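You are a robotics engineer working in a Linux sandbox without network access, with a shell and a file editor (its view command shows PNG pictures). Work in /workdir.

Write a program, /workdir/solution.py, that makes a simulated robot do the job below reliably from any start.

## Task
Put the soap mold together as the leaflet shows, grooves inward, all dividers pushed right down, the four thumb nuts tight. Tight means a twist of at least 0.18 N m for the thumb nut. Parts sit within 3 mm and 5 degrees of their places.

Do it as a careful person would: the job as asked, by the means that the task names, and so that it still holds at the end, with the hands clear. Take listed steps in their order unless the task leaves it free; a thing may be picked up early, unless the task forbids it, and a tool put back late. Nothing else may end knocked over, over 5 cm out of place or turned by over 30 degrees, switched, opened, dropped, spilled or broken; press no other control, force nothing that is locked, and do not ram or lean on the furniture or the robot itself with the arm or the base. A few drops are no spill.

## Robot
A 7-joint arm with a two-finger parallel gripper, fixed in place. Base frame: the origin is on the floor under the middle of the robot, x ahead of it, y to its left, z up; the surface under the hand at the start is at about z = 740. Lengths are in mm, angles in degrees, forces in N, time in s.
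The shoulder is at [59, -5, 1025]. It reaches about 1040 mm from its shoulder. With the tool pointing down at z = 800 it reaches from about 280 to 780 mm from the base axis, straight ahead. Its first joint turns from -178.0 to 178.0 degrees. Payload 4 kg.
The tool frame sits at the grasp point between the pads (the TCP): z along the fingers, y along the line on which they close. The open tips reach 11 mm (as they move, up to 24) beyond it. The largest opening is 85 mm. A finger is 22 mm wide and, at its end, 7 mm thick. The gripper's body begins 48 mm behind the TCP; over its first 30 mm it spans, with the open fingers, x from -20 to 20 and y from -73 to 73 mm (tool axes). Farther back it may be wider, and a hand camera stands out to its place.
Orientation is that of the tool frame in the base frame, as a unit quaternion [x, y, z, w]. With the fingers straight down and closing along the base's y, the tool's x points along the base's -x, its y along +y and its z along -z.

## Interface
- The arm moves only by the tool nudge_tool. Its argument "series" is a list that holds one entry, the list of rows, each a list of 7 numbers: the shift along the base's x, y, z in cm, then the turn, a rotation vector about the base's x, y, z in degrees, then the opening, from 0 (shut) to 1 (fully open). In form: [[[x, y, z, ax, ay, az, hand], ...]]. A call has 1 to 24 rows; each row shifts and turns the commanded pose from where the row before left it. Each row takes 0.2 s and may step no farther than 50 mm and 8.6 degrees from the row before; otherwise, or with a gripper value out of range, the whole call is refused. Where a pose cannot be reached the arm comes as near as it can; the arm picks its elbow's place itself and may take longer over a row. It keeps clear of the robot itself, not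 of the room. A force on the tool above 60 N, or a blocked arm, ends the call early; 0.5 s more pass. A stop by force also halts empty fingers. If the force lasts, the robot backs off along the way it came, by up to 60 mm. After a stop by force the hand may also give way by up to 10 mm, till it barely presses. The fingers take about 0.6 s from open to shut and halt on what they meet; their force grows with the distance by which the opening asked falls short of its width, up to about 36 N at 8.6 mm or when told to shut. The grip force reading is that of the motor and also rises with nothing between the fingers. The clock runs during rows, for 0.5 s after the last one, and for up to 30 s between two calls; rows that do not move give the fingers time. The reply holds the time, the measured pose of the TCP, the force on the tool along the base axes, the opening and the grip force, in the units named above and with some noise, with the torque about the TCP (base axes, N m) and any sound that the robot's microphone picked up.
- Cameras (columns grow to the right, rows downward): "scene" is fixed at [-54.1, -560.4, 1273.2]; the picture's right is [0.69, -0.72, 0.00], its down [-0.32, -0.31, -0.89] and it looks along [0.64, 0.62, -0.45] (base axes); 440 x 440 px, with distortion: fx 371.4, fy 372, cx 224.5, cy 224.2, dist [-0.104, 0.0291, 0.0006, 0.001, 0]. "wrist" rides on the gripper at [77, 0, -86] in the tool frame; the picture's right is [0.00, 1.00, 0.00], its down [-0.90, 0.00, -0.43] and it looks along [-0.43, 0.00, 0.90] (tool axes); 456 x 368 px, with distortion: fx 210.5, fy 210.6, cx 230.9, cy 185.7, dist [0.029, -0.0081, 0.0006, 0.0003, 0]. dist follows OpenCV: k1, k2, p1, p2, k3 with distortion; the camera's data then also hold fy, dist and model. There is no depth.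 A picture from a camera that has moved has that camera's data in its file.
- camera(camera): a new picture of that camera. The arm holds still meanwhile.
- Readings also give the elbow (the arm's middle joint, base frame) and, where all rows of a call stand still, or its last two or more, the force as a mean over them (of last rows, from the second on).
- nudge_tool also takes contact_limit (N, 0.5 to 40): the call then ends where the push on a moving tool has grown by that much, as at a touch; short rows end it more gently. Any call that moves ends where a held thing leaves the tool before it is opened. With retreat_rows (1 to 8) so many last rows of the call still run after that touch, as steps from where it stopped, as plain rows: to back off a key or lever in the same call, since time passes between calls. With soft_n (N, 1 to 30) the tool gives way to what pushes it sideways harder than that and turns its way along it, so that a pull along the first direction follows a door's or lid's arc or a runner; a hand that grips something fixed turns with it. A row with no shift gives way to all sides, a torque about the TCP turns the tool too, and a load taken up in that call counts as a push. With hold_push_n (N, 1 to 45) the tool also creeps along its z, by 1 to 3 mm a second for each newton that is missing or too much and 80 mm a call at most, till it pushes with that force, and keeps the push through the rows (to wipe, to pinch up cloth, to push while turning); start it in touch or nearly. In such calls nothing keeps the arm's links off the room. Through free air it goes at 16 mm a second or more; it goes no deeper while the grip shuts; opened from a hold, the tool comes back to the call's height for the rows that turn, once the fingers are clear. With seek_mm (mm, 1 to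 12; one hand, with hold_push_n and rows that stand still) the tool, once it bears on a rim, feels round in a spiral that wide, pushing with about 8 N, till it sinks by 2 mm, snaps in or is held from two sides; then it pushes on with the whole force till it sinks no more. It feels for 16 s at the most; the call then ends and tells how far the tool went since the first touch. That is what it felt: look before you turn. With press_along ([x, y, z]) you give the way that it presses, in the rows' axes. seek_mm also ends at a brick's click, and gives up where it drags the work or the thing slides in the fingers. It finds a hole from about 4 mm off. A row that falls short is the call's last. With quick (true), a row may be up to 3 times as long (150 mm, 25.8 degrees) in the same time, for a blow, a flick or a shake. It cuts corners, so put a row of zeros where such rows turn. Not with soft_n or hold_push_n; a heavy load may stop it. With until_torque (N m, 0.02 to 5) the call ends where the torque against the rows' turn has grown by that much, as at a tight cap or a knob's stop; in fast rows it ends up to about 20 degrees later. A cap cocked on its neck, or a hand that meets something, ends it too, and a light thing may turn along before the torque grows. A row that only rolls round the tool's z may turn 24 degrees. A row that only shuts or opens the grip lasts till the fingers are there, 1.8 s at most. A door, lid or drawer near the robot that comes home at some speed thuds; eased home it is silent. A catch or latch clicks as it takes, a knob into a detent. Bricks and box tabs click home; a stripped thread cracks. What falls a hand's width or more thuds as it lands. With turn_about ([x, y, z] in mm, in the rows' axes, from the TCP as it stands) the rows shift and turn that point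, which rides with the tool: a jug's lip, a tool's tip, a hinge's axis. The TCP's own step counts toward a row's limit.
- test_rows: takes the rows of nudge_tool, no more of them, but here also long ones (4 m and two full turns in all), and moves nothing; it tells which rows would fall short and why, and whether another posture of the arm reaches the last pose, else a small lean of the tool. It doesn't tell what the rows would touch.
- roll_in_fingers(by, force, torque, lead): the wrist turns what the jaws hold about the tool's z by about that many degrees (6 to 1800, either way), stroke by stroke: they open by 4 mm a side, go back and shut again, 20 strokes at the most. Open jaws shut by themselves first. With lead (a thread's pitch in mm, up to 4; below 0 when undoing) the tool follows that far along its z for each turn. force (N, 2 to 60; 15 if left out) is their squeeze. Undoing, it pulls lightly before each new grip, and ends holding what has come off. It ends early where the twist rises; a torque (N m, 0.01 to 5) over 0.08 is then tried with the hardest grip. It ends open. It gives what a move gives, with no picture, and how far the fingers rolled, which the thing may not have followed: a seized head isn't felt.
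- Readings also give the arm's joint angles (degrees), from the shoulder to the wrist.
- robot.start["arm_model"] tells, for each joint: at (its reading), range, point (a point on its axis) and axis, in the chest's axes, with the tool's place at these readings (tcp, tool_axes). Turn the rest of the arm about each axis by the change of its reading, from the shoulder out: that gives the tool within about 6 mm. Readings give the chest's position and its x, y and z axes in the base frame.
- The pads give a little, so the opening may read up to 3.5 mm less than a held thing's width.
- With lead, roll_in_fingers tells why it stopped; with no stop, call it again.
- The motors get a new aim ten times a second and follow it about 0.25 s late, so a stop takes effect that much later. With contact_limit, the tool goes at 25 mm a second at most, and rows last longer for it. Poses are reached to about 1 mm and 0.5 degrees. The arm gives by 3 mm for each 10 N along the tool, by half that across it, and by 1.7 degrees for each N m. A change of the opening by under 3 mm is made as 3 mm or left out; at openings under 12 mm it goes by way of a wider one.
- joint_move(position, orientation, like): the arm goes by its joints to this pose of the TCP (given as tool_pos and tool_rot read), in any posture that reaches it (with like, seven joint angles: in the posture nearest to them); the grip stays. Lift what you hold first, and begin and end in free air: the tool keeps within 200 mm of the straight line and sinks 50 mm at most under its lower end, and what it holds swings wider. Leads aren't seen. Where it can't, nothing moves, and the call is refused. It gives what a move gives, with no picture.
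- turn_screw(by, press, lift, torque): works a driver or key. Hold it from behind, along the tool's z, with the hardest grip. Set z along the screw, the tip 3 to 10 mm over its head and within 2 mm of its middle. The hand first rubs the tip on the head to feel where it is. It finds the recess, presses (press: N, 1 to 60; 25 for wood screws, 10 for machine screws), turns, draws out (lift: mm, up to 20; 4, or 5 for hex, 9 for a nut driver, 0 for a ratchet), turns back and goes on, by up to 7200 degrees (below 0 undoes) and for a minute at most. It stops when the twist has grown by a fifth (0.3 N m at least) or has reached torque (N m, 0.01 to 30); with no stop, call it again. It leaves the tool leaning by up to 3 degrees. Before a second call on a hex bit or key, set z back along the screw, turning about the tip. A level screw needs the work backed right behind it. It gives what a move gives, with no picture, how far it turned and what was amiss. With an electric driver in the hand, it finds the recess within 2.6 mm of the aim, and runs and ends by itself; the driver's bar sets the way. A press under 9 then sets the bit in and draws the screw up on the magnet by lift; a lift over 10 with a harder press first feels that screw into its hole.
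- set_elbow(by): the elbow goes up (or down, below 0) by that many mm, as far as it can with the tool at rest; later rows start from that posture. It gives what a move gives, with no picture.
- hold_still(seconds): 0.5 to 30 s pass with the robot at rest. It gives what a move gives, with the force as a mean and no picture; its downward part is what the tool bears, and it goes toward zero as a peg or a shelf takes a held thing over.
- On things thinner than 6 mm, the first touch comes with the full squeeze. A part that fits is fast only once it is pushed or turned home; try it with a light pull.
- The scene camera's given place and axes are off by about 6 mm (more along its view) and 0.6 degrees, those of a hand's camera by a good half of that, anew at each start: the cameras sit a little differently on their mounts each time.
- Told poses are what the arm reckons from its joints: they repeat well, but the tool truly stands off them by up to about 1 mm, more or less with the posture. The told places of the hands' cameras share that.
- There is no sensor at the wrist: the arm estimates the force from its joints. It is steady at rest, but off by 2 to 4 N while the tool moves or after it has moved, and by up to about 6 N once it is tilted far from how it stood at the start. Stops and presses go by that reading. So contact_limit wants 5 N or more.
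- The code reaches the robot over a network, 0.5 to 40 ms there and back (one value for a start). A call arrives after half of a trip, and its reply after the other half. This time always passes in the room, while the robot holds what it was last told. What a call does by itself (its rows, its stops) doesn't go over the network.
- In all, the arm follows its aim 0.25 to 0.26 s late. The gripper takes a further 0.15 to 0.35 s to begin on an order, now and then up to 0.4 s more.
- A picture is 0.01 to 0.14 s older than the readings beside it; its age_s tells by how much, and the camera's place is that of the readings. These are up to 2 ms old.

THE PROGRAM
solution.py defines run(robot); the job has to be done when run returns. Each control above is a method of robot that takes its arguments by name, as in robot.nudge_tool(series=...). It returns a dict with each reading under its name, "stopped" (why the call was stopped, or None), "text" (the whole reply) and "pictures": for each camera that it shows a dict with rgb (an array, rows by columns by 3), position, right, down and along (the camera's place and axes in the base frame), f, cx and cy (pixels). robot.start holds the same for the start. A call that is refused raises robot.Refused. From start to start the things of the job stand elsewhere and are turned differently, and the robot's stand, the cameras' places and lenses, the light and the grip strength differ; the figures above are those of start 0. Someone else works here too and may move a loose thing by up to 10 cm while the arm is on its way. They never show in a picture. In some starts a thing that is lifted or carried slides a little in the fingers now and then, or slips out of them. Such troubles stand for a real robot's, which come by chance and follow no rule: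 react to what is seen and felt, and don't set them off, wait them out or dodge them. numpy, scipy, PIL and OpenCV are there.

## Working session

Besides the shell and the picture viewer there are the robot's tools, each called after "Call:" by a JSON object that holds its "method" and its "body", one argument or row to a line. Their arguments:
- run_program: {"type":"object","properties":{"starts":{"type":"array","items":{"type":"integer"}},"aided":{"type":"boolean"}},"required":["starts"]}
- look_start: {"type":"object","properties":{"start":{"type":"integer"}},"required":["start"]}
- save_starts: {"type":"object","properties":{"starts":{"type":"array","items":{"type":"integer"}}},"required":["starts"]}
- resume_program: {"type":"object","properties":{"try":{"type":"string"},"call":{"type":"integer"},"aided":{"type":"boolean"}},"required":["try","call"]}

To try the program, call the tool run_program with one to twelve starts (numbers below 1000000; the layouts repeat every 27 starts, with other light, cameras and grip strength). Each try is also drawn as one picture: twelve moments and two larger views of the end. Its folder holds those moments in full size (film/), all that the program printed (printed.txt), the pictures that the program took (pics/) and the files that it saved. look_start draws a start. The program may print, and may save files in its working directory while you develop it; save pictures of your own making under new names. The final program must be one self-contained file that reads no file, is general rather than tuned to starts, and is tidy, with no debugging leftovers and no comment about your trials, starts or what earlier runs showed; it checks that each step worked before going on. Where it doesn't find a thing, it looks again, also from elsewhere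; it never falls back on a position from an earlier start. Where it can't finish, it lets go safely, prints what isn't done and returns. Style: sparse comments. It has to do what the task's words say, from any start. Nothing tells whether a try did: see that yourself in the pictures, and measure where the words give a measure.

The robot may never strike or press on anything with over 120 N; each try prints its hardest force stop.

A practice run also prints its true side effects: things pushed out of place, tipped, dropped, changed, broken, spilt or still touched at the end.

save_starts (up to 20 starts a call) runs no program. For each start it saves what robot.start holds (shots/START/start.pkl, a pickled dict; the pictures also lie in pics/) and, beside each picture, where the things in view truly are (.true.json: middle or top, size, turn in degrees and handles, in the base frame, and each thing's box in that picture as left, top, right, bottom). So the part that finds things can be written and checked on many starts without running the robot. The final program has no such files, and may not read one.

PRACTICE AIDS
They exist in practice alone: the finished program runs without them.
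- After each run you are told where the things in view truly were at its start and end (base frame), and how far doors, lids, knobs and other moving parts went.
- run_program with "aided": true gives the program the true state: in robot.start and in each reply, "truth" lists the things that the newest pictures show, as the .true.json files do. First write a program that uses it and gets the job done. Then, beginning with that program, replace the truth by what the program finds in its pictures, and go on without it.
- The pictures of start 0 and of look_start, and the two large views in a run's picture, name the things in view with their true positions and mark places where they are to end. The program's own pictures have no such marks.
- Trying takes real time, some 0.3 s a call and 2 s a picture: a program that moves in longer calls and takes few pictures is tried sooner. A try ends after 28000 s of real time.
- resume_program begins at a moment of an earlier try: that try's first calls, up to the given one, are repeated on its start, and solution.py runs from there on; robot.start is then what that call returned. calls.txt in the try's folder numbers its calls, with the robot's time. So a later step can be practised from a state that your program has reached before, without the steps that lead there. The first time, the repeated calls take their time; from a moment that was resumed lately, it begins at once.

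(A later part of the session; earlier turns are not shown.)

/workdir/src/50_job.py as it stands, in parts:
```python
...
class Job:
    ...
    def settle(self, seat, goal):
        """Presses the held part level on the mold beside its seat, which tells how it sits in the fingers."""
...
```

Call:
{"method": "run_program", "body": {
  "starts": [9,6,11,4,19,1],
  "aided": true
}}

```text
start 9: the program ran to its end; ended at 269 s after 61 calls; force stops 0; side effects: none; picture: runs/013_start9/film.png
truly, at the start (base frame, mm): mold base middle [550.0, 96.0, 793.0], turned -90.0 degrees; grooved side middle [515.0, 296.0, 771.0], turned 180.0 degrees; mold end middle [515.0, 406.0, 771.0], turned 180.0 degrees; long divider middle [515.0, -104.0, 771.0], turned 0.0 degrees; clamp batten middle [566.0, 513.0, 754.0], turned 77.0 degrees; grooved side middle [515.0, 351.0, 771.0], turned 0.0 degrees; mold end middle [515.0, 451.0, 771.0], turned 0.0 degrees; long divider middle [515.0, -142.0, 771.0], turned 0.0 degrees; clamp batten middle [517.0, -390.0, 750.0], turned -124.0 degrees; cross divider middle [515.0, -180.0, 771.0], turned 0.0 degrees; cross divider middle [515.0, -218.0, 771.0], turned 0.0 degrees; cross divider middle [515.0, -256.0, 771.0], turned 0.0 degrees; thumb nut middle [347.0, 203.0, 756.0], turned 66.0 degrees; thumb nut middle [335.0, 110.0, 750.0], turned 125.0 degrees; thumb nut middle [333.0, 55.0, 750.0], turned 56.0 degrees; thumb nut middle [407.0, 9.0, 756.0], turned -135.0 degrees
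truly, at the end (base frame, mm): mold base middle [550.0, 97.0, 793.0], turned -90.0 degrees; grooved side middle [515.0, 296.0, 771.0], turned 180.0 degrees; mold end middle [515.0, 406.0, 771.0], turned 180.0 degrees; long divider middle [515.0, -104.0, 771.0], turned 0.0 degrees; grooved side middle [515.0, 351.0, 771.0], turned 0.0 degrees; mold end middle [515.0, 451.0, 771.0], turned 0.0 degrees; long divider middle [515.0, -142.0, 771.0], turned 0.0 degrees; clamp batten middle [517.0, -391.0, 750.0], turned -124.0 degrees; cross divider middle [515.0, -180.0, 771.0], turned 0.0 degrees; cross divider middle [515.0, -218.0, 771.0], turned 0.0 degrees; cross divider middle [515.0, -256.0, 771.0], turned 0.0 degrees; thumb nut middle [458.0, 226.0, 829.0], turned 95.0 degrees; thumb nut middle [335.0, 110.0, 750.0], turned 125.0 degrees; thumb nut middle [333.0, 56.0, 749.0], turned 54.0 degrees; thumb nut middle [407.0, 9.0, 756.0], turned -135.0 degrees; mold board middle [515.0, 96.0, 751.0], turned -90.0 degrees
Not done: enough. 1 cpu 13

start 6: the program ran to its end; ended at 669 s after 506 calls; force stops 1, the hardest at 62 N; side effects: none; picture: runs/013_start6/film.png
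truly, at the start (base frame, mm): mold base middle [659.0, 193.0, 793.0], turned -90.0 degrees; grooved side middle [623.0, 393.0, 771.0], turned -180.0 degrees; mold end middle [623.0, 503.0, 771.0], turned -180.0 degrees; long divider middle [624.0, -7.0, 771.0], turned 0.0 degrees; clamp batten middle [534.0, 643.0, 753.0], turned 115.0 degrees; grooved side middle [623.0, 448.0, 771.0], turned 0.0 degrees; mold end middle [623.0, 548.0, 771.0], turned 0.0 degrees; long divider middle [624.0, -45.0, 771.0], turned 0.0 degrees; clamp batten middle [664.0, -306.0, 750.0], turned 127.0 degrees; cross divider middle [624.0, -83.0, 771.0], turned 0.0 degrees; cross divider middle [624.0, -121.0, 771.0], turned 0.0 degrees; cross divider middle [624.0, -159.0, 771.0], turned 0.0 degrees; thumb nut middle [466.0, 259.0, 756.0], turned 75.0 degrees; thumb nut middle [481.0, 202.0, 756.0], turned -17.0 degrees; thumb nut middle [465.0, 139.0, 756.0], turned -105.0 degrees; thumb nut middle [525.0, 118.0, 756.0], turned 180.0 degrees
truly, at the end (base frame, mm): mold base middle [591.0, 194.0, 793.0], turned -89.0 degrees; grooved side middle [498.0, 194.0, 789.0], turned -89.0 degrees; mold end middle [588.0, 311.0, 789.0], turned -179.0 degrees; long divider middle [617.0, 196.0, 789.0], turned 91.0 degrees; clamp batten middle [588.0, 325.0, 820.0], turned 91.0 degrees; grooved side middle [684.0, 197.0, 789.0], turned 91.0 degrees; mold end middle [591.0, 81.0, 789.0], turned 1.0 degrees; long divider middle [561.0, 195.0, 789.0], turned 91.0 degrees; clamp batten middle [594.0, 65.0, 817.0], turned 91.0 degrees; cross divider middle [590.0, 195.0, 789.0], turned 1.0 degrees; cross divider middle [589.0, 251.0, 789.0], turned 1.0 degrees; cross divider middle [590.0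, 139.0, 789.0], turned 1.0 degrees; thumb nut middle [465.0, 259.0, 756.0], turned 75.0 degrees; thumb nut middle [476.0, 202.0, 756.0], turned -22.0 degrees; thumb nut middle [463.0, 140.0, 756.0], turned -111.0 degrees; thumb nut middle [477.0, 117.0, 756.0], turned 158.0 degrees
Not done: the nut is not where it was. 11 cpu 33

start 11: the program ran to its end; ended at 747 s after 542 calls; force stops 0; side effects: none; picture: runs/013_start11/film.png
truly, at the start (base frame, mm): mold base middle [711.0, 102.0, 793.0], turned -89.0 degrees; grooved side middle [672.0, 302.0, 771.0], turned -179.0 degrees; mold end middle [671.0, 412.0, 771.0], turned -179.0 degrees; long divider middle [679.0, -98.0, 771.0], turned 1.0 degrees; clamp batten middle [633.0, 517.0, 754.0], turned -91.0 degrees; grooved side middle [671.0, 357.0, 771.0], turned 1.0 degrees; mold end middle [670.0, 457.0, 771.0], turned 1.0 degrees; long divider middle [680.0, -136.0, 771.0], turned 1.0 degrees; clamp batten middle [654.0, -394.0, 751.0], turned -27.0 degrees; cross divider middle [680.0, -174.0, 771.0], turned 1.0 degrees; cross divider middle [681.0, -212.0, 771.0], turned 1.0 degrees; cross divider middle [682.0, -250.0, 771.0], turned 1.0 degrees; thumb nut middle [518.0, 197.0, 756.0], turned 110.0 degrees; thumb nut middle [550.0, 135.0, 756.0], turned -89.0 degrees; thumb nut middle [482.0, 97.0, 747.0], turned 157.0 degrees; thumb nut middle [537.0, 52.0, 756.0], turned -96.0 degrees
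truly, at the end (base frame, mm): mold base middle [634.0, 101.0, 793.0], turned -89.0 degrees; grooved side middle [541.0, 100.0, 789.0], turned -89.0 degrees; mold end middle [632.0, 216.0, 789.0], turned -179.0 degrees; long divider middle [662.0, 100.0, 789.0], turned 91.0 degrees; clamp batten middle [632.0, 231.0, 817.0], turned -89.0 degrees; grooved side middle [727.0, 102.0, 789.0], turned 91.0 degrees; mold end middle [636.0, -14.0, 789.0], turned 1.0 degrees; long divider middle [606.0, 100.0, 789.0], turned 91.0 degrees; clamp batten middle [637.0, -27.0, 817.0], turned 91.0 degrees; cross divider middle [634.0, 100.0, 789.0], turned 0.0 degrees; cross divider middle [633.0, 156.0, 789.0], turned 0.0 degrees; cross divider middle [634.0, 44.0, 789.0], turned 0.0 degrees; thumb nut middle [531.0, 419.0, 756.0], turned 112.0 degrees; thumb nut middle [562.0, 240.0, 835.0], turned 50.0 degrees; thumb nut middle [482.0, 97.0, 747.0], turned 157.0 degrees; thumb nut middle [540.0, -180.0, 756.0], turned -96.0 degrees
Not done: enough. 12 cpu 33

start 4: the program ran to its end; ended at 272 s after 207 calls; force stops 0; side effects: mould end2 is still touched; picture: runs/013_start4/film.png
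truly, at the start (base frame, mm): mold base middle [551.0, 180.0, 793.0], turned 95.0 degrees; grooved side middle [515.0, 396.0, 771.0], turned -180.0 degrees; mold end middle [515.0, 506.0, 771.0], turned -180.0 degrees; long divider middle [515.0, -4.0, 771.0], turned 0.0 degrees; clamp batten middle [505.0, 666.0, 745.0], turned 89.0 degrees; grooved side middle [515.0, 451.0, 771.0], turned 0.0 degrees; mold end middle [515.0, 551.0, 771.0], turned 0.0 degrees; long divider middle [515.0, -42.0, 771.0], turned 0.0 degrees; clamp batten middle [549.0, -284.0, 745.0], turned 87.0 degrees; cross divider middle [515.0, -80.0, 771.0], turned 0.0 degrees; cross divider middle [515.0, -118.0, 771.0], turned 0.0 degrees; cross divider middle [515.0, -156.0, 771.0], turned 0.0 degrees; thumb nut middle [401.0, 331.0, 756.0], turned 29.0 degrees; thumb nut middle [390.0, 231.0, 756.0], turned -90.0 degrees; thumb nut middle [338.0, 161.0, 752.0], turned 173.0 degrees; thumb nut middle [374.0, 111.0, 756.0], turned 88.0 degrees
truly, at the end (base frame, mm): mold base middle [552.0, 180.0, 793.0], turned 95.0 degrees; grooved side middle [460.0, 171.0, 789.0], turned -86.0 degrees; mold end middle [544.0, 294.0, 789.0], turned -175.0 degrees; long divider middle [515.0, -4.0, 771.0], turned 0.0 degrees; clamp batten middle [505.0, 666.0, 745.0], turned 89.0 degrees; grooved side middle [645.0, 186.0, 789.0], turned 95.0 degrees; mold end middle [558.0, 75.0, 826.0], turned 5.0 degrees; long divider middle [515.0, -42.0, 771.0], turned 0.0 degrees; clamp batten middle [549.0, -284.0, 745.0], turned 87.0 degrees; cross divider middle [515.0, -80.0, 771.0], turned 0.0 degrees; cross divider middle [515.0, -118.0, 771.0], turned 0.0 degrees; cross divider middle [515.0, -156.0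, 771.0], turned 0.0 degrees; thumb nut middle [401.0, 331.0, 756.0], turned 29.0 degrees; thumb nut middle [390.0, 231.0, 756.0], turned -90.0 degrees; thumb nut middle [337.0, 161.0, 752.0], turned 173.0 degrees; thumb nut middle [374.0, 111.0, 756.0], turned 88.0 degrees
Not done: the end meets nothing at its seat. 3 cpu 15

start 19: the program ran to its end; ended at 318 s after 241 calls; force stops 0; side effects: mould end1 is still touched; picture: runs/013_start19/film.png
truly, at the start (base frame, mm): mold base middle [600.0, 96.0, 793.0], turned -90.0 degrees; grooved side middle [565.0, 296.0, 771.0], turned 180.0 degrees; mold end middle [565.0, 406.0, 771.0], turned 180.0 degrees; long divider middle [565.0, -104.0, 771.0], turned 0.0 degrees; clamp batten middle [592.0, 530.0, 754.0], turned -87.0 degrees; grooved side middle [565.0, 351.0, 771.0], turned 0.0 degrees; mold end middle [565.0, 451.0, 771.0], turned 0.0 degrees; long divider middle [565.0, -142.0, 771.0], turned 0.0 degrees; clamp batten middle [555.0, -402.0, 750.0], turned 131.0 degrees; cross divider middle [565.0, -180.0, 771.0], turned 0.0 degrees; cross divider middle [565.0, -218.0, 771.0], turned 0.0 degrees; cross divider middle [565.0, -256.0, 771.0], turned 0.0 degrees; thumb nut middle [385.0, 277.0, 749.0], turned -158.0 degrees; thumb nut middle [386.0, 126.0, 752.0], turned -42.0 degrees; thumb nut middle [466.0, 109.0, 756.0], turned 165.0 degrees; thumb nut middle [419.0, -18.0, 756.0], turned 81.0 degrees
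truly, at the end (base frame, mm): mold base middle [599.0, 91.0, 793.0], turned -90.0 degrees; grooved side middle [506.0, 90.0, 789.0], turned -90.0 degrees; mold end middle [598.0, 206.0, 789.0], turned -180.0 degrees; long divider middle [565.0, -104.0, 771.0], turned 0.0 degrees; clamp batten middle [592.0, 530.0, 754.0], turned -87.0 degrees; grooved side middle [691.0, 91.0, 789.0], turned 90.0 degrees; mold end middle [565.0, 451.0, 771.0], turned 0.0 degrees; long divider middle [565.0, -142.0, 771.0], turned 0.0 degrees; clamp batten middle [555.0, -402.0, 750.0], turned 132.0 degrees; cross divider middle [565.0, -180.0, 771.0], turned 0.0 degrees; cross divider middle [565.0, -218.0, 771.0], turned 0.0 degrees; cross divider middle [565.0, -256.0, 771.0], turned 0.0 degrees; thumb nut middle [385.0, 277.0, 749.0], turned -158.0 degrees; thumb nut middle [386.0, 126.0, 751.0], turned -40.0 degrees; thumb nut middle [466.0, 109.0, 756.0], turned 165.0 degrees; thumb nut middle [419.0, -18.0, 756.0], turned 81.0 degrees
Not done: the end slipped out of the fingers. 2 cpu 16

start 1: the program ran to its end; ended at 267 s after 60 calls; force stops 0; side effects: none; picture: runs/013_start1/film.png
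truly, at the start (base frame, mm): mold base middle [550.0, 96.0, 793.0], turned -90.0 degrees; grooved side middle [515.0, 296.0, 771.0], turned -180.0 degrees; mold end middle [515.0, 406.0, 771.0], turned -180.0 degrees; long divider middle [515.0, -104.0, 771.0], turned 0.0 degrees; clamp batten middle [570.0, 547.0, 753.0], turned -64.0 degrees; grooved side middle [635.0, 338.0, 771.0], turned 3.0 degrees; mold end middle [515.0, 451.0, 771.0], turned 0.0 degrees; long divider middle [515.0, -142.0, 771.0], turned 0.0 degrees; clamp batten middle [462.0, -298.0, 754.0], turned -88.0 degrees; cross divider middle [515.0, -180.0, 771.0], turned 0.0 degrees; cross divider middle [515.0, -218.0, 771.0], turned 0.0 degrees; cross divider middle [515.0, -256.0, 771.0], turned 0.0 degrees; thumb nut middle [395.0, 173.0, 756.0], turned 84.0 degrees; thumb nut middle [328.0, 154.0, 747.0], turned 157.0 degrees; thumb nut middle [336.0, 88.0, 751.0], turned 168.0 degrees; thumb nut middle [368.0, 39.0, 756.0], turned -115.0 degrees
truly, at the end (base frame, mm): mold base middle [550.0, 96.0, 793.0], turned -90.0 degrees; grooved side middle [515.0, 296.0, 771.0], turned 180.0 degrees; mold end middle [515.0, 406.0, 771.0], turned 180.0 degrees; long divider middle [515.0, -104.0, 771.0], turned 0.0 degrees; grooved side middle [635.0, 338.0, 771.0], turned 3.0 degrees; mold end middle [515.0, 451.0, 771.0], turned 0.0 degrees; long divider middle [515.0, -142.0, 771.0], turned 0.0 degrees; clamp batten middle [462.0, -298.0, 754.0], turned -88.0 degrees; cross divider middle [515.0, -180.0, 771.0], turned 0.0 degrees; cross divider middle [515.0, -218.0, 771.0], turned 0.0 degrees; cross divider middle [515.0, -256.0, 771.0], turned 0.0 degrees; thumb nut middle [458.0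, 225.0, 829.0], turned 110.0 degrees; thumb nut middle [328.0, 154.0, 747.0], turned 157.0 degrees; thumb nut middle [336.0, 88.0, 751.0], turned 168.0 degrees; thumb nut middle [368.0, 39.0, 756.0], turned -115.0 degrees; mold board middle [515.0, 96.0, 751.0], turned -90.0 degrees
Not done: enough. 1 cpu 13
```

```bash
cd /workdir
for s in 9 1 11; do sed -n '/over stud/,$p' runs/013_start$s/log.txt | grep -v "cand\|view \|rel " | sed "s/'name': 'thumb nut', //; s/'size': \[28.0, 28.0, 15.0\], //; s/'//g" | cut -c1-420; echo; done
```

```text
  72   over stud [458.1 225.8 865.8] err [0.3 0.1 0.6] [-0.03  0.11  0.13] F [-1.2, 2.0, -1.3] [-0.35, -0.31, 0.02] w 25.5 40.2 
  72   nut z 18.62229914128136 call 38
  73   nut down [457.9 225.8 863.3] err [0.1 0.1 0.1] [-0.03  0.11  0.13] F [-1.0, 1.1, -1.6] [-0.23, -0.27, 0.03] w 25.5 39.8 
  74   nut down [458.1 225.8 861.4] err [0.3 0.1 0.2] [-0.03  0.11  0.13] F [-1.4, 0.3, -1.4] [-0.08, -0.27, 0.03] w 25.5 39.8 
  75   nut down [458.2 225.7 860.1] err [ 0.4 -0.   0.9] [-0.03  0.11  0.13] F [-2.5, 0.9, -1.3] [-0.15, -0.4, 0.07] w 25.5 39.2 
  76   nut down [458.1 225.8 857.9] err [0.3 0.1 0.7] [-0.03  0.11  0.13] F [-1.2, -1.1, -3.1] [0.16, -0.15, 0.05] w 25.5 39.7 
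  78   nut down [458.3 225.9 855.5] err [0.5 0.2 0.3] [-0.03  0.11  0.13] F [1.1, 1.4, -1.0] [-0.26, 0.09, -0.03] w 25.5 39.4 
  79   nut down [458.5 225.8 853.6] err [0.7 0.1 0.4] [-0.03  0.11  0.13] F [-2.5, 1.1, 0.2] [-0.15, -0.43, -0.06] w 25.5 40.3 
  80   nut down [458.7 226.  851.4] err [0.9 0.3 0.2] [-0.03  0.11  0.13] F [-1.7, 1.3, -0.1] [-0.15, -0.29, -0.08] w 25.5 40.0 
  81   nut down [458.6 225.9 849.3] err [0.8 0.2 0.1] [-0.16  0.19  0.13] F [-1.3, -0.2, -2.2] [-0.06, -0.25, -0.04] w 25.5 40.2 
  82   nut down [458.6 225.9 849.3] err [0.8 0.2 2.1] [-0.16  0.19  0.13] F [-1.9, -0.5, 1.3] [-0.07, -0.26, -0.05] w 25.5 39.7 
  82   nut {centre: [458.0, 225.0, 835.0], yaw: 93.0, tilt: 0, foot_top_z: [828.0, 843.0]}
 132   roll [time_s: 132.0, tool_pos: [457.7, 225.6, 846.8], tool_rot: [-0.225, 0.974, 0.0, 0.0], contact_force: [-0.6, -0.1, 0.2], mean force: [-0.7, -0.14, 0.16], ft_torque: [0.04, -0.1, -0.12], grip_width: 38.7, gripper_force: 0.1, fingers rolled: 720.0, strokes: 5]
 132   nut {centre: [458.0, 225.0, 833.0], yaw: 93.0, tilt: 0, foot_top_z: [826.0, 841.0]}
 191   roll [time_s: 191.5, tool_pos: [457.8, 226.5, 845.4], tool_rot: [-0.223, 0.975, -0.003, 0.004], contact_force: [-1.3, 2.0, -2.8], mean force: [-1.31, 1.87, -2.62], ft_torque: [-0.39, -0.26, -0.07], grip_width: 38.7, gripper_force: 0.0, fingers rolled: 720.0, strokes: 5]
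 191   nut {centre: [458.0, 226.0, 831.0], yaw: 93.0, tilt: 0, foot_top_z: [824.0, 839.0]}
 259    STOP the twist at the wrist rose to the torque asked for
 259   roll [time_s: 259.3, tool_pos: [457.5, 226.2, 843.7], tool_rot: [-0.588, 0.809, -0.008, -0.004], contact_force: [-0.8, -1.2, -1.8], mean force: [-1.26, -1.33, -1.74], ft_torque: [0.02, -0.12, -0.01], grip_width: 38.7, gripper_force: 0.1, fingers rolled: 695.0, strokes: 6, stopped: the twist at the wrist rose to the torque asked for]
 259   nut {centre: [458.0, 226.0, 829.0], yaw: 95.0, tilt: 0, foot_top_z: [822.0, 837.0]}
 269   track mold [550.1  97.3 749. ] yaw -89.82 rp [0. 0.] sup 0.65/762 | true d [ 0.1  0.3 -0. ] yaw -90 tilt 0 moved [-0.91 -0.29 -0.03  0.    0.01 -0.1 ]
 269 RETRY enough
 269 TROUBLE enough

  71   over stud [458.3 225.8 864.9] err [-0.  -0.  -0.3] [-0.08 -0.14  0.15] F [0.8, 0.5, -1.0] [-0.13, 0.01, 0.14] w 27.5 42.2 
  71   nut z 17.707948458658166 call 38
  72   nut down [458.7 226.1 863.3] err [0.4 0.3 0.1] [-0.11 -0.03  0.04] F [1.1, 1.8, -0.2] [-0.3, 0.08, 0.17] w 27.5 41.5 
  73   nut down [458.5 225.8 861.1] err [ 0.2 -0.  -0.1] [-0.11 -0.03  0.04] F [0.9, 2.3, 0.2] [-0.35, 0.07, 0.21] w 27.5 42.2 
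  74   nut down [458.4 225.9 859.1] err [ 0.1  0.1 -0.1] [-0.11 -0.03  0.04] F [0.2, 0.8, 1.3] [-0.04, -0.04, 0.2] w 27.5 41.5 
  75   nut down [458.7 226.  857.8] err [0.4 0.2 0.6] [-0.11 -0.03  0.04] F [0.0, 0.8, 0.6] [-0.04, -0.09, 0.18] w 27.5 42.2 
  76   nut down [458.5 225.9 855.8] err [0.2 0.1 0.6] [-0.11 -0.03  0.04] F [0.1, 1.1, 1.6] [-0.1, -0.04, 0.14] w 27.5 41.2 
  77   nut down [458.5 226.1 853.2] err [ 0.2  0.3 -0. ] [-0.11 -0.03  0.04] F [0.7, 1.0, 0.6] [-0.08, 0.08, 0.21] w 27.5 41.4 
  78   nut down [458.5 226.1 853.2] err [0.2 0.3 2. ] [-0.22 -0.05  0.04] F [-0.1, 0.2, 5.9] [-0.08, 0.12, 0.21] w 27.5 42.3 
  79   nut down [458.5 226.1 853.2] err [0.2 0.3 4. ] [-0.08 -0.14  0.04] F [-1.0, 0.1, 10.2] [-0.06, 0.16, 0.22] w 27.5 41.8 
  79   nut {centre: [458.0, 225.0, 835.0], yaw: 108.0, tilt: 0, foot_top_z: [828.0, 843.0]}
 129   roll [time_s: 129.6, tool_pos: [457.5, 224.4, 852.1], tool_rot: [-0.226, 0.974, 0.006, 0.0], contact_force: [2.5, 0.5, 1.0], mean force: [2.46, 0.42, 1.03], ft_torque: [-0.13, 0.26, -0.02], grip_width: 41.3, gripper_force: 0.1, fingers rolled: 720.0, strokes: 5]
 129   nut {centre: [458.0, 225.0, 833.0], yaw: 106.0, tilt: 0, foot_top_z: [826.0, 841.0]}
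 189   roll [time_s: 189.0, tool_pos: [457.6, 224.0, 851.1], tool_rot: [-0.223, 0.975, 0.004, 0.005], contact_force: [0.0, 1.0, -1.5], mean force: [0.04, 0.93, -1.51], ft_torque: [-0.21, -0.06, -0.07], grip_width: 41.3, gripper_force: 0.0, fingers rolled: 720.0, strokes: 5]
 189   nut {centre: [458.0, 225.0, 831.0], yaw: 95.0, tilt: 0, foot_top_z: [824.0, 839.0]}
 257    STOP the twist at the wrist rose to the torque asked for
 257   roll [time_s: 257.9, tool_pos: [457.0, 224.1, 850.4], tool_rot: [-0.685, 0.729, -0.001, 0.007], contact_force: [1.1, 2.0, 0.9], mean force: [1.34, 1.77, 0.68], ft_torque: [-0.29, 0.03, -0.08], grip_width: 38.7, gripper_force: 0.2, fingers rolled: 692.0, strokes: 6, stopped: the twist at the wrist rose to the torque asked for]
 257   nut {centre: [458.0, 225.0, 829.0], yaw: 110.0, tilt: 0, foot_top_z: [822.0, 837.0]}
 266   track mold [549.7  95.3 748.9] yaw -89.76 rp [0. 0.] sup 0.75/746 | true d [-0.3 -0.7 -0.1] yaw -90 tilt 0 moved [ 0.71 -0.53 -0.04  0.    0.03  0.09]
 266 RETRY enough
 266 TROUBLE enough

 713   over stud [540.5 231.2 865.8] err [-1.1  0.9 -0.4] [-0.02  0.12 -0.13] F [-0.6, -0.6, 1.4] [0.29, -0.37, -0.22] w 28.1 44.7 
 713   nut z 17.586349579512216 call 529
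 714   nut down [540.5 231.1 864. ] err [-1.1  0.8 -0.2] [-0.    0.    0.09] F [-0.2, -0.3, 1.6] [0.31, -0.15, -0.24] w 28.1 44.7 
 715   nut down [540.8 231.2 863.3] err [-0.8  0.9  1.1] [-0.    0.    0.09] F [-0.7, -0.4, 4.1] [0.25, -0.08, -0.19] w 28.1 44.7 
 716   nut down [540.8 231.2 863.3] err [-0.8  0.9  3.1] [-0.    0.    0.09] F [-1.5, -1.0, 7.7] [0.23, -0.05, -0.19] w 28.1 44.5 
 716   nut {centre: [539.0, 231.0, 845.0], yaw: -112.0, tilt: 0, foot_top_z: [837.0, 852.0]}
 739    STOP the grip shut on nothing
 739   roll [time_s: 739.6, tool_pos: [540.5, 228.8, 861.2], tool_rot: [0.994, 0.113, -0.003, 0.001], contact_force: [-0.4, -1.3, 0.4], mean force: [-0.4, -1.22, 0.48], ft_torque: [0.23, -0.14, -0.05], grip_width: 0.0, gripper_force: 23.3, fingers rolled: 190.0, strokes: 2, stopped: the grip shut on nothing]
 739   nut {centre: [562.0, 240.0, 835.0], yaw: 50.0, tilt: 90, foot_top_z: [817.0, 853.0]}
 746   track mold [635.9 101.6 749. ] yaw -89.06 rp [-0.  0.] sup 0.81/2301 | true d [ 1.9  0.6 -0. ] yaw -89 tilt 0 moved [ 0.07  0.21  0.02 -0.02  0.01 -0.04]
 746 RETRY enough
 746 TROUBLE enough
```

```bash
cd /workdir; f(){ grep -v "cand\|view \|near \|above \|level [a-z]" | sed "s/'name': '[a-z ]*', //; s/'size': \[[0-9., ]*\], //; s/'//g" | cut -c1-200; }; sed -n '/=== seat 3/,$p' runs/013_start4/log.txt | f; echo; sed -n '/=== seat 2/,$p' runs/013_start19/log.txt | f
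```

```text
 190 === seat 3 end call 139
 196   plan [ -1.5    0.    37.51   0.   -10.     0.  ] 26.0
 199   found end [515.2 550.6 749. ] yaw -0.15 rp [0. 0.] sup 0.80/334 | true d [ 0.2 -0.4  0.5] yaw 0 tilt 0
 202   at grasp [513.1 549.6 785.8] err [-0.59 -0.95 -0.74] [0.08 0.11 0.16] F [-0.8, -2.6, 1.2] [0.27, -0.16, 0.04] w 26.5 0.1 
 203   gripped [512.9 550.3 786.1] err [-0.79 -0.25 -0.44] [0.08 0.11 0.16] F [-2.0, 1.0, 1.9] [-0.01, -0.25, -0.07] w 10.1 24.6 
 203   grip adopt [-0.36  0.53 -0.03 -0.   -0.01 -0.74] sup 0.49/50
 208   hover [558.9  62.3 863.2] err [ 0.08 -1.12  0.09] [ 0.18  0.13 -0.25] F [-1.8, 0.0, -0.5] [-0.16, -0.48, 0.01] w 10.1 24.6 
 208   grip loose [-0.15 -1.27 -0.47  0.   -0.09  0.75] sup 0.83/51
 208    true {centre: [561.0, 63.0, 849.0], yaw: 5.0, tilt: 0, foot_top_z: [826.0, 871.0]} mine [560.69  63.1  826.1 ]
 208   stayed mold [551.8 179.8 749. ] yaw -85.80 rp [-0.  0.] sup 0.80/189 | true d [ 0.8 -0.2  0. ] yaw 95 tilt 0 moved [-0.29  0.44  0.01 -0.    0.01 -0.21]
 212    settle [ 0.37  0.72  0.11 -0.07  0.    0.26] F [-3.6 -0.8  9.1]
 216     feel 45.0 0 [0 0] lag [-0.45  0.04] F [-0.4 -1.1 -0.1]
 217     feel 45.0 1 [0 0] lag [1.24 1.95] F [-0.9 -0.7  3. ]
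 219     feel 45.0 1 [0.3 0.7] lag [-0.1   1.67] F [-1.9  0.   1.3]
 220     feel 45.0 1 [ 0.3 -0.7] lag [0.53 1.25] F [-1.2 -0.4  2.6]
 222     feel 45.0 1 [0.9 0. ] lag [0.71 1.08] F [-1.2 -0.2  2.4]
 223     feel 45.0 1 [0.9 1.4] lag [0.29 0.7 ] F [0.9 0.2 1. ]
 224     step 39.0 lag [0.82 1.56] F [ 1.6 -0.5  3.4]
 225     step 36.0 lag [0.64 1.73] F [ 1.1 -1.1  3.9]
 226     step 33.0 lag [0.54 1.63] F [ 2.1 -0.5  4.2]
 229     sink (0, 0) level 23.0 lag [0. 0.] F [-1.6 -1.9  0. ] True
 231     sink (0, 0.6) level 23.2 lag [0. 0.] F [-3.3 -2.6  1.3] True
 233     sink (0, -0.6) level 23.3 lag [0. 0.] F [-1.6 -2.7 -0.4] True
 235     sink (0.7, 0) level 23.9 lag [0. 0.] F [-2.8 -1.9 -0.4] True
 238     sink (-0.7, 0) level 24.1 lag [0. 0.] F [-1.8 -1.2 -0.4] True
 240     sink (0, 1.2) level 24.3 lag [0. 0.] F [-2.6 -2.5  0.3] True
 242     sink (0, -1.2) level 24.4 lag [0. 0.] F [-1.1 -1.   0.3] True
 245     sink (0.7, 0.9) level 24.0 lag [0. 0.] F [-1.3 -1.4  1.1] True
 247     sink (-0.7, -0.9) level 24.2 lag [0. 0.] F [-1.  -0.4  0.4] True
 249     sink (0.7, -0.9) level 24.4 lag [0. 0.] F [-0.8  3.8  1. ] True
 252     sink (-0.7, 0.9) level 21.4 lag [0. 0.] F [-0.9 -1.5  0.3] True
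 254     sink (0, 1.8) level 23.2 lag [0. 0.] F [-0.7 -1.2 -3.1] True
 257     sink (0, -1.8) level 23.2 lag [0. 0.] F [-3.4  1.2  1.5] True
 259     sink (1.4, 0.3) level 22.8 lag [0. 0.] F [-1.4  1.1  2.2] True
 261     sink (-1.4, -0.3) level 22.8 lag [0. 0.] F [ 0.2 -0.8  1.2] True
 261    FAILED {centre: [562.0, 64.0, 815.0], yaw: 4.0, tilt: 13, foot_top_z: [774.0, 856.0]} mine [560.78  64.92 789.8 ]
 266   track mold [552.3 179.8 748.9] yaw -85.47 rp [-0.   0.1] sup 0.74/1593 | true d [ 0.3 -0.3 -0.1] yaw 95 tilt 0 moved [-0.23  0.91 -0.06 -0.02  0.07  0.12]
 266    rel side           [ 0.98 -1.2   0.78 -0.79 -0.04 -0.29] sup 0.85/509
 266    rel side           [-1.18 -1.44 -0.09 -0.7  -0.19  0.01] sup 0.78/534
 266    rel end            [-0.97  0.46  0.27 -0.74 -0.18 -0.09] sup 0.85/317
 269   hover [559.3  61.9 863.2] err [-0.17 -1.04  0.31] [-0.09  0.24 -0.22] F [-3.3, 0.4, -0.6] [-0.04, -0.53, 0.05] w 10.1 25.2 
 269   grip loose [ 0.08 -0.89 -2.85  0.01  0.02  0.34] sup 0.58/51
 269    true {centre: [562.0, 62.0, 852.0], yaw: 5.0, tilt: 13, foot_top_z: [810.0, 893.0]} mine [561.02  62.54 826.2 ]
 269   stayed mold [552.4 180.  748.9] yaw -85.42 rp [-0.  0.] sup 0.75/168 | true d [ 0.4  0.  -0.1] yaw 95 tilt 0 moved [-0.27  0.14  0.01 -0.01  0.01  0.07]
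 272 RETRY the end meets nothing at its seat
 272 TROUBLE the end meets nothing at its seat

 195 === seat 2 end call 137
 200   plan [  0.     0.    35.95   0.     0.   180.  ] 26.0
 203   found end [566.  406.1 749.2] yaw 179.69 rp [-0. -0.] sup 0.86/424 | true d [1.  0.1 0.7] yaw 180 tilt 0
 207   at grasp [565.8 405.9 784.5] err [-0.23 -0.24 -0.69] [ 0.11 -0.01  0.08] F [-0.8, 0.6, 2.2] [-0.2, -0.3, 0.19] w 26.0 0.0 
 208   gripped [565.8 405.9 784.7] err [-0.23 -0.24 -0.49] [-0.01 -0.01  0.08] F [-1.2, 0.9, 2.1] [-0.24, -0.35, 0.18] w 10.0 30.6 
 208   grip adopt [-0.11 -0.03  0.02  0.   -0.    0.15] sup 0.85/44
 212   hover [599.3 210.5 861. ] err [-0.39 -0.35 -0.42] [0.11 0.01 0.13] F [0.9, 1.2, 0.2] [-0.2, 0.16, -0.09] w 10.0 31.2 
 212   grip loose [ 0.11 -1.    1.01  0.01  0.04 -0.27] sup 0.50/49
 212    true {centre: [599.0, 210.0, 821.0], yaw: 180.0, tilt: 1, foot_top_z: [797.0, 845.0]} mine [599.63 210.6  825.55]
 212   stayed mold [600.1  95.7 749. ] yaw -89.67 rp [-0.  0.] sup 0.83/144 | true d [ 1.1 -0.3 -0. ] yaw -90 tilt 0 moved [-0.02 -0.14  0.01 -0.    0.   -0.01]
 215    settle [-0.52  9.05 -7.44  0.92 -0.33 -0.71] F [2.1 3.2 2.2]
 219     feel 45.0 1 [0 0] lag [ 0.1  -0.68] F [-1.1 -1.8  0.8]
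 220     feel 45.0 0 [0 0] lag [-0.89 -0.9 ] F [-1.5 -2.2  1. ]
 221     step 39.0 lag [0.41 0.4 ] F [-0.1 -2.9  2.5]
 222     step 36.0 lag [-0.09 -0.1 ] F [ 0.5 -3.6  3.3]
 223     step 33.0 lag [0.71 0.7 ] F [-0.4 -3.   3.1]
 226     sink (0, 0) level 19.9 lag [0. 0.] F [0.1 2.3 1.9] True
 228     sink (0, 0.6) level 19.8 lag [0. 0.] F [-0.4  0.3  1.5] True
 231     sink (0, -0.6) level 19.8 lag [0. 0.] F [0.  0.1 0.6] True
 233     sink (0.7, 0) level 19.7 lag [0. 0.] F [ 0.5 -0.1  3.9] True
 235     sink (-0.7, 0) level 19.7 lag [0. 0.] F [ 0.8 -0.1  2.2] True
 238     sink (0, 1.2) level 19.6 lag [0. 0.] F [-0.4 -1.5  1.7] True
 240     sink (0, -1.2) level 19.8 lag [0. 0.] F [ 0.3 -2.2  0.1] True
 243     sink (0.7, 0.9) level 19.6 lag [0. 0.] F [ 0.5 -0.7 -0.3] True
 245     sink (-0.7, -0.9) level 19.7 lag [0. 0.] F [0.1 0.9 0.1] True
 248     sink (0.7, -0.9) level 19.6 lag [0. 0.] F [ 1.9 -1.1  0.7] True
 250     sink (-0.7, 0.9) level 19.5 lag [0. 0.] F [-0.3  1.9  0.9] True
 253     sink (0, 1.8) level 19.3 lag [0. 0.] F [-0.3  1.1  1.2] True
 255     sink (0, -1.8) level 19.5 lag [0. 0.] F [-1.2  0.2  0.9] True
 258     sink (1.4, 0.3) level 19.4 lag [0. 0.] F [0.6 2.  0.4] True
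 260     sink (-1.4, -0.3) level 19.1 lag [0. 0.] F [-1.   2.3  2.3] True
 260    FAILED {centre: [600.0, 212.0, 790.0], yaw: 180.0, tilt: 0, foot_top_z: [767.0, 812.0]} mine [600.88 211.44 786.07]
 265   track mold [599.1  96.  749. ] yaw -90.07 rp [-0.1  0.1] sup 0.78/1514 | true d [ 0.2 -0.1 -0. ] yaw -90 tilt 0 moved [-0.24 -1.15  0.   -0.06  0.09 -0.41]
 265    rel side           [-0.72 -0.45  0.18 -0.33 -0.09  0.34] sup 0.82/465
 265    rel side           [ 0.2  -1.19 -0.82 -0.08  0.04 -0.03] sup 0.86/508
 268   hover [599.4 211.1 869.6] err [ 0.26 -0.48  0.54] [ 0.34 -0.23  0.48] F [0.5, 3.1, 0.4] [-0.36, -0.06, 0.14] w 10.0 30.7 
 268   grip loose [-0.03 -0.87 -3.12  0.01 -0.03 -0.39] sup 0.49/54
 268    true {centre: [599.0, 211.0, 825.0], yaw: -180.0, tilt: 1, foot_top_z: [802.0, 848.0]} mine [599.95 211.39 826.57]
 268   stayed mold [598.8  94.9 749.1] yaw -90.20 rp [-0.  0.] sup 0.82/168 | true d [-0.2 -1.1  0.1] yaw -90 tilt 0 moved [ 0.93 -0.28  0.03 -0.01  0.01 -0.05]
 271    settle [ 0.89 -0.28 -7.24  0.34  0.   -0.48] F [0.4 0.5 1.9]
 275     feel 45.0 1 [0 0] lag [-0.04  0.23] F [-0.8  1.7  0.7]
 277     feel 45.0 0 [0 0] lag [-0.33 -0.67] F [0.3 1.8 0.5]
 278     step 39.0 lag [-0.23 -0.57] F [0.2 1.4 0.2]
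 278     step 36.0 lag [-0.53 -0.87] F [0.1 1.  2. ]
 279     step 33.0 lag [-0.93 -1.27] F [1.7 1.3 1.3]
 282     sink (0, 0) level 18.3 lag [0. 0.] F [1.1 0.9 3.6] True
 285     sink (0, 0.6) level 18.3 lag [0. 0.] F [-0.5  0.9  1.6] True
 288     sink (0, -0.6) level 18.2 lag [0. 0.] F [-1.1  0.7  3. ] True
 290     sink (0.7, 0) level 18.3 lag [0. 0.] F [2.2 0.9 2.6] True
 293     sink (-0.7, 0) level 18.3 lag [0. 0.] F [0.9 1.7 0. ] True
 295     sink (0, 1.2) level 18.1 lag [0. 0.] F [-0.7  0.8  2.8] True
 298     sink (0, -1.2) level 18.3 lag [0. 0.] F [0.1 0.9 0.8] True
 300     sink (0.7, 0.9) level 18.2 lag [0. 0.] F [-0.2  1.6  0.8] True
 303     sink (-0.7, -0.9) level 18.3 lag [0. 0.] F [-1.5  1.6  1.6] True
 305     sink (0.7, -0.9) level 18.2 lag [0. 0.] F [1.  2.2 1.3] True
 308     sink (-0.7, 0.9) level 18.1 lag [0. 0.] F [-0.2  0.5  1.6] True
 310     sink (0, 1.8) level 18.1 lag [0. 0.] F [-1.4  1.1  0.8] True
 313     sink (0, -1.8) level 18.5 lag [0. 0.] F [-0.2  1.4  1.2] True
 315     sink (1.4, 0.3) level 18.2 lag [0. 0.] F [-0.7  1.7  1.5] True
 318     sink (-1.4, -0.3) level 18.3 lag [0. 0.] F [0.1 2.3 1.6] True
 318    FAILED {centre: [598.0, 206.0, 789.0], yaw: -180.0, tilt: 0, foot_top_z: [767.0, 812.0]} mine [600.58 211.72 785.33]
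 318 RETRY the end slipped out of the fingers
 318 TROUBLE the end slipped out of the fingers
```

```bash
cd /workdir; f(){ grep -v "cand\|view \|near \|above \|level [a-z]\| rel \|at grasp\|grip adopt\|stayed" | sed "s/'name': '[a-z ]*', //; s/'size': \[[0-9., ]*\], //; s/'//g" | cut -c1-170; }; sed -n '/=== seat 6/,$p' runs/013_start6/log.txt | f
```

```text
 387 === seat 6 cross divider call 284
 392   plan [ 0.    0.   36.16  0.    0.    0.  ] 20.0
 395   found cross divider [625.3 -81.8 748.2] yaw -0.14 rp [ 0.5 -0.2] sup 0.90/357 | true d [ 1.3  1.  -0.3] yaw 0 tilt 0
 400   gripped [625.1 -82.2 783.5] err [-0.15 -0.06 -0.82] [-0.16 -0.3  -0.09] F [1.3, 1.2, 0.6] [-0.11, 0.26, 0.12] w 4.0 19.1 
 404   hover [593.8 194.4 860.4] err [ 0.2  -0.01 -0.98] [-0.   -0.15  0.07] F [0.6, 0.3, -2.0] [0.0, 0.11, 0.09] w 4.0 19.1 
 404   grip loose [ 0.1   0.04 -3.08 -0.    0.06 -0.21] sup 0.83/30
 404    true {centre: [593.0, 194.0, 848.0], yaw: 0.0, tilt: 0, foot_top_z: [826.0, 871.0]} mine [594.17 194.27 825.06]
 409    settle [-1.51 -0.54  0.88 -0.11  0.26 -0.07] F [0.3 1.2 8.2]
 412     feel 45.0 0 [0 0] lag [-0.25 -0.55] F [1.6 1.5 0.2]
 414     feel 45.0 1 [0 0] lag [0.24 0.56] F [1.1 0.7 0.9]
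 415     step 39.0 lag [-0.76 -0.44] F [1.5 0.4 0.6]
 415     step 36.0 lag [0.14 0.46] F [0.6 0.2 0.7]
 416     step 33.0 lag [-0.46 -0.14] F [ 1.4 -0.1 -0.6]
 420     sink (0, 0) level -0.0 lag [3.84 4.16] F [-0.4  0.3  6.8] False
 422     press level -0.1 lag [10.23  9.58] F [-2.2 -0.6 16.1]
 429   track mold [592.3 195.1 749.2] yaw -89.83 rp [0.  0.1] sup 0.62/2010 | true d [-0.7  1.   0.2] yaw -90 tilt 0 moved [ 0.18  0.25  0.21  0.04  0.05 -0.05]
 429 === seat 7 cross divider call 318
 435   plan [ 0.    0.   36.16  0.    0.    0.  ] 20.0
 437   found cross divider [ 625.3 -120.7  748.6] yaw -0.08 rp [ 0.1 -0. ] sup 0.88/352 | true d [1.3 0.3 0.1] yaw 0 tilt 0
 442   gripped [ 624.6 -120.6  784.7] err [-0.69  0.11 -0.02] [-0.05  0.13  0.08] F [2.1, 1.0, -0.9] [0.05, 0.27, 0.21] w 4.0 19.1 
 447   hover [591.6 249.8 862.6] err [-0.57 -0.42  0.36] [ 0.   -0.01 -0.26] F [1.7, 0.3, -0.5] [0.08, 0.27, -0.09] w 4.0 18.9 
 447   grip loose [ 0.36 -0.14 -0.22  0.    0.04  0.27] sup 0.90/31
 447    true {centre: [592.0, 250.0, 849.0], yaw: 0.0, tilt: 0, foot_top_z: [827.0, 872.0]} mine [592.35 249.62 826.46]
 451    settle [-0.14  0.24  0.84 -0.    0.12  0.38] F [0.6 0.1 8. ]
 455     feel 45.0 0 [0 0] lag [-0.57 -0.23] F [0.9 1.3 0. ]
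 456     feel 45.0 1 [0 0] lag [-0.16  0.15] F [ 1.1  1.7 -1.1]
 457     step 39.0 lag [-0.62  0.02] F [1.3 1.3 0. ]
 458     step 36.0 lag [0.38 1.02] F [ 1.2  2.  -1. ]
 458     step 33.0 lag [-0.32  0.32] F [ 1.5  1.3 -0.4]
 463     sink (0, 0) level 0.2 lag [4.04 4.35] F [-1.2 -0.1  7.1] False
 464     press level 0.2 lag [10.16  9.84] F [-2.1 -0.9 15.5]
 471   track mold [591.6 195.  749.2] yaw -89.53 rp [ 0.2 -0. ] sup 0.73/2130 | true d [-1.5  1.   0.2] yaw -90 tilt 0 moved [-0.7  -1.01  0.14  0.16 -0.04  0.31]
 471 === seat 8 cross divider call 352
 477   plan [ 0.    0.   36.16  0.    0.    0.  ] 20.0
 479   found cross divider [ 625.  -158.1  748.6] yaw -0.12 rp [0.1 0. ] sup 0.91/354 | true d [-0.   0.9  0.1] yaw 0 tilt 0
 484   gripped [ 623.7 -158.1  784.8] err [-1.29  0.03  0.04] [0.26 0.1  0.  ] F [1.8, 0.5, -0.9] [0.11, 0.38, 0.17] w 4.0 19.3 
 489   hover [589.3 139.3 862.6] err [-1.25  0.43  0.36] [0.23 0.04 0.37] F [2.3, 0.4, -1.5] [0.14, 0.31, 0.13] w 4.0 19.2 
 489   grip loose [-0.06 -0.1   2.94 -0.   -0.08  0.09] sup 0.88/31
 489    true {centre: [590.0, 139.0, 849.0], yaw: 1.0, tilt: 0, foot_top_z: [827.0, 872.0]} mine [590.99 139.41 826.39]
 493    settle [ 0.39 -0.04  0.53 -0.23  0.08 -0.37] F [0.  1.1 8.4]
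 496     feel 45.0 0 [0 0] lag [-0.55 -0.84] F [ 1.5 -0.7  0.3]
 498     feel 45.0 1 [0 0] lag [-0.86  0.43] F [ 2.2  1.  -0.5]
 499     step 39.0 lag [-0.06  0.26] F [4.6 1.8 0.5]
 499     step 36.0 lag [-0.53  0.12] F [2.7 0.1 0.8]
 500     step 33.0 lag [-0.36 -0.04] F [ 2.  -0.9  1.1]
 504     sink (0, 0) level -0.2 lag [3.64 3.96] F [1.9 1.  7.2] False
 506     press level -0.2 lag [10.16  9.85] F [-0.4 -0.8 17.3]
 514   track mold [591.7 195.3 749.3] yaw -89.70 rp [ 0.1 -0.1] sup 0.84/2197 | true d [-1.4  1.4  0.3] yaw -90 tilt 0 moved [-0.23  0.25  0.24  0.12 -0.1  -0.21]
 514 === seat 9 batten call 386
 520   plan [-11.39   0.    25.48   0.   -30.     0.  ] 50.0
 523   found batten [534.4 642.1 747.3] yaw 24.37 rp [-7.4  2.9] sup 0.96/346 | true d [ 0.4 -0.2 -0.8] yaw 115 tilt 8
 527   gripped [523.1 641.1 773.3] err [-0.76  0.14  0.23] [-0.43  0.24 -0.3 ] F [1.7, 0.2, -0.6] [0.07, 0.16, 0.04] w 34.0 22.8 
 532   hover [577.8 324.9 876.3] err [-1.01  0.19 -0.38] [-0.33  0.38 -0.17] F [2.2, -1.3, -0.3] [0.14, 0.32, 0.07] w 34.0 23.1 
 532   grip loose [ 0.86 -0.19 -1.79  0.01 -0.27  0.16] sup 0.96/63
 532    true {centre: [589.0, 325.0, 856.0], yaw: 90.0, tilt: 1, foot_top_z: [850.0, 862.0]} mine [589.72 324.64 850.55]
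 536    settle [ 0.44  0.24  1.03 -0.03  0.24  0.2 ] F [ 0.9 -2.2  9.4]
 540     feel 25.0 0 [0 0] lag [0.64 0.21] F [2.9 0.  1.6]
 541     feel 25.0 1 [0 0] lag [1.25 2.05] F [5.1 1.9 2.9]
 543     feel 25.0 1 [1.1 0. ] lag [-0.21  1.76] F [3.3 1.6 3.4]
 545     feel 25.0 1 [0.55 0.95] lag [-0.16  1.36] F [1.7 0.8 2.7]
 546     feel 25.0 1 [-0.55  0.95] lag [0.4 0.4] F [5.  0.3 1.1]
 547     step 19.0 lag [2.15 2.6 ] F [4.  0.1 5.1]
 548     step 16.0 lag [3.3 3.3] F [3.9 1.1 4.5]
 548     step 13.0 lag [3.3  2.95] F [4.1 1.2 3.4]
 550     feel 6.0 0 [0 0] lag [11.29  8.99] F [ 2.2 -1.9 12.7]
 552     feel 6.0 0 [1.1 0. ] lag [10.79  8.49] F [ 4.  -1.8 13.2]
 554     feel 6.0 0 [0.55 0.95] lag [10.39  8.09] F [ 2.5 -1.  13.2]
 555     feel 6.0 0 [-0.55  0.95] lag [10.09  7.79] F [ 1.9 -2.5 11.5]
 557     feel 6.0 0 [-1.1  0. ] lag [9.19 7.96] F [ 1.  -1.7 10.4]
 558     feel 6.0 0 [-0.55 -0.95] lag [9.09 6.79] F [ 3.4 -1.1 10.7]
 560     feel 6.0 0 [ 0.55 -0.95] lag [8.49 6.91] F [ 2.6 -0.8  8.7]
 561     feel 6.0 0 [2.2 0. ] lag [9.15 6.04] F [ 6.3 -1.9  7.8]
 563     feel 6.0 0 [1.91 1.1 ] lag [8.09 6.51] F [ 4.5 -0.8  8.7]
 564     feel 6.0 0 [1.1  1.91] lag [7.99 6.05] F [ 3.4 -1.8  9.2]
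 566     feel 6.0 0 [0.  2.2] lag [7.39 5.81] F [ 2.  -2.9  7.9]
 567     feel 6.0 0 [-1.1   1.91] lag [6.89 5.31] F [ 1.5 -2.1  9.7]
 569     feel 6.0 0 [-1.91  1.1 ] lag [3.54 3.11] F [2.1 0.5 5.5]
 570     feel 6.0 0 [-2.2  0. ] lag [3.79 2.56] F [0.5 1.2 5.2]
 572     feel 6.0 0 [-1.91 -1.1 ] lag [3.99 2.41] F [0.3 2.2 6.7]
 573     feel 6.0 0 [-1.1  -1.91] lag [4.09 2.15] F [2.6 1.  4.9]
 575     feel 6.0 0 [-0.  -2.2] lag [4.09 2.15] F [4.7 1.6 3.4]
 577     feel 6.0 0 [ 1.1  -1.91] lag [4.39 2.09] F [3.9 0.3 6. ]
 578     feel 6.0 0 [ 1.91 -1.1 ] lag [4.19 2.25] F [6.6 0.1 5. ]
 580     feel 6.0 0 [3.3 0. ] lag [3.69 2.11] F [6.8 0.5 3.7]
 581     feel 6.0 0 [2.86 1.65] lag [1.54 0.76] F [ 4.7 -1.5  3.1]
 583     feel 6.0 0 [1.65 2.86] lag [0.63 0.58] F [ 3.  -1.8  3.8]
 584     feel 6.0 1 [0 0] lag [0.1 0.1] F [ 5.4 -2.3  0.8]
 586     sink (0, 0) level 0.5 lag [5.   3.94] F [-0.1 -4.9  8.3] False
 588     press level 0.0 lag [9.94 9.17] F [ 0.2 -2.9 14.9]
 594   track mold [589.8 195.3 749.2] yaw -89.21 rp [ 0. -0.] sup 0.80/2159 | true d [-1.2  1.3  0.2] yaw -89 tilt 0 moved [-0.15 -1.91  0.21  0.01 -0.05  0.42]
 594 === seat 10 batten call 447
 600   plan [ 0.    0.   22.84  0.    0.    0.  ] 50.0
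 604   found batten [ 665.2 -304.9  745.8] yaw 36.56 rp [ 3.7 -2.2] sup 0.90/436 | true d [1.2 0.7 0.8] yaw 127 tilt 4
 609   gripped [ 664.6 -306.5  768.4] err [-0.78  0.08 -0.22] [-0.22 -0.19  0.09] F [0.5, 1.3, 2.2] [0.0, 0.09, 0.13] w 34.0 22.7 
 613   hover [590.1  65.9 873.3] err [-0.53  0.07 -0.37] [-0.46  0.15  0.2 ] F [-0.2, 0.7, -0.1] [0.04, 0.03, -0.02] w 34.0 23.0 
 613   grip loose [ 0.41 -0.14 -1.72  0.01  0.18 -0.08] sup 0.85/63
 613    true {centre: [590.0, 65.0, 855.0], yaw: 91.0, tilt: 0, foot_top_z: [850.0, 860.0]} mine [590.86  65.82 850.64]
 617    settle [ 0.39 -0.5   0.07  0.46 -0.04 -0.2 ] F [ 1.2 -1.4  6.3]
 621     feel 25.0 0 [0 0] lag [ 1.87 -0.26] F [ 2.8  0.5 -0.2]
 623     feel 25.0 0 [1.1 0. ] lag [1.12 0.08] F [ 0.6  2.1 -0.3]
 624     feel 25.0 0 [0.55 0.95] lag [0.65 0.35] F [0.5 1.5 0.3]
 626     feel 25.0 1 [0 0] lag [2.46 3.93] F [0.  0.5 5. ]
 627     feel 25.0 1 [1.1 0. ] lag [0.81 0.8 ] F [3.1 0.8 0.6]
 628     step 19.0 lag [-0.26  0.46] F [1.6 0.2 0.1]
 629     step 16.0 lag [0.24 0.96] F [ 3.3  2.  -0.4]
 630     step 13.0 lag [-0.19 -0.2 ] F [ 4.4  2.8 -1.8]
 632     feel 6.0 0 [0 0] lag [0.84 0.17] F [ 3.  -1.   0.3]
 633     feel 6.0 1 [0 0] lag [2.63 3.36] F [ 2.  -1.9  4.7]
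 635     feel 6.0 1 [1.1 0. ] lag [0.22 0.58] F [ 1.8  0.4 -1.6]
 637     sink (0, 0) level 0.2 lag [4.02 4.38] F [-0.6  0.8  4. ] False
 638     press level -0.1 lag [10.27  9.14] F [-3.1  0.8 10.9]
 645   track mold [590.1 195.2 749.2] yaw -89.22 rp [ 0.  -0.1] sup 0.81/2056 | true d [-0.9  1.2  0.2] yaw -89 tilt 0 moved [ 0.25  0.43  0.18  0.05 -0.06  0.01]
 645 === seat 11 nut call 488
 651 RETRY a nut cannot be reached
 656 RETRY the nut is not where it was
 664    STOP stopped in row 5: the force on the tool passed its limit at 62 N (the readings are from after the stop); the commanded pose is now the measured one
 664 RETRY the arm was stopped on its way
 668 RETRY the nut is not where it was
 668 TROUBLE the nut is not where it was
```

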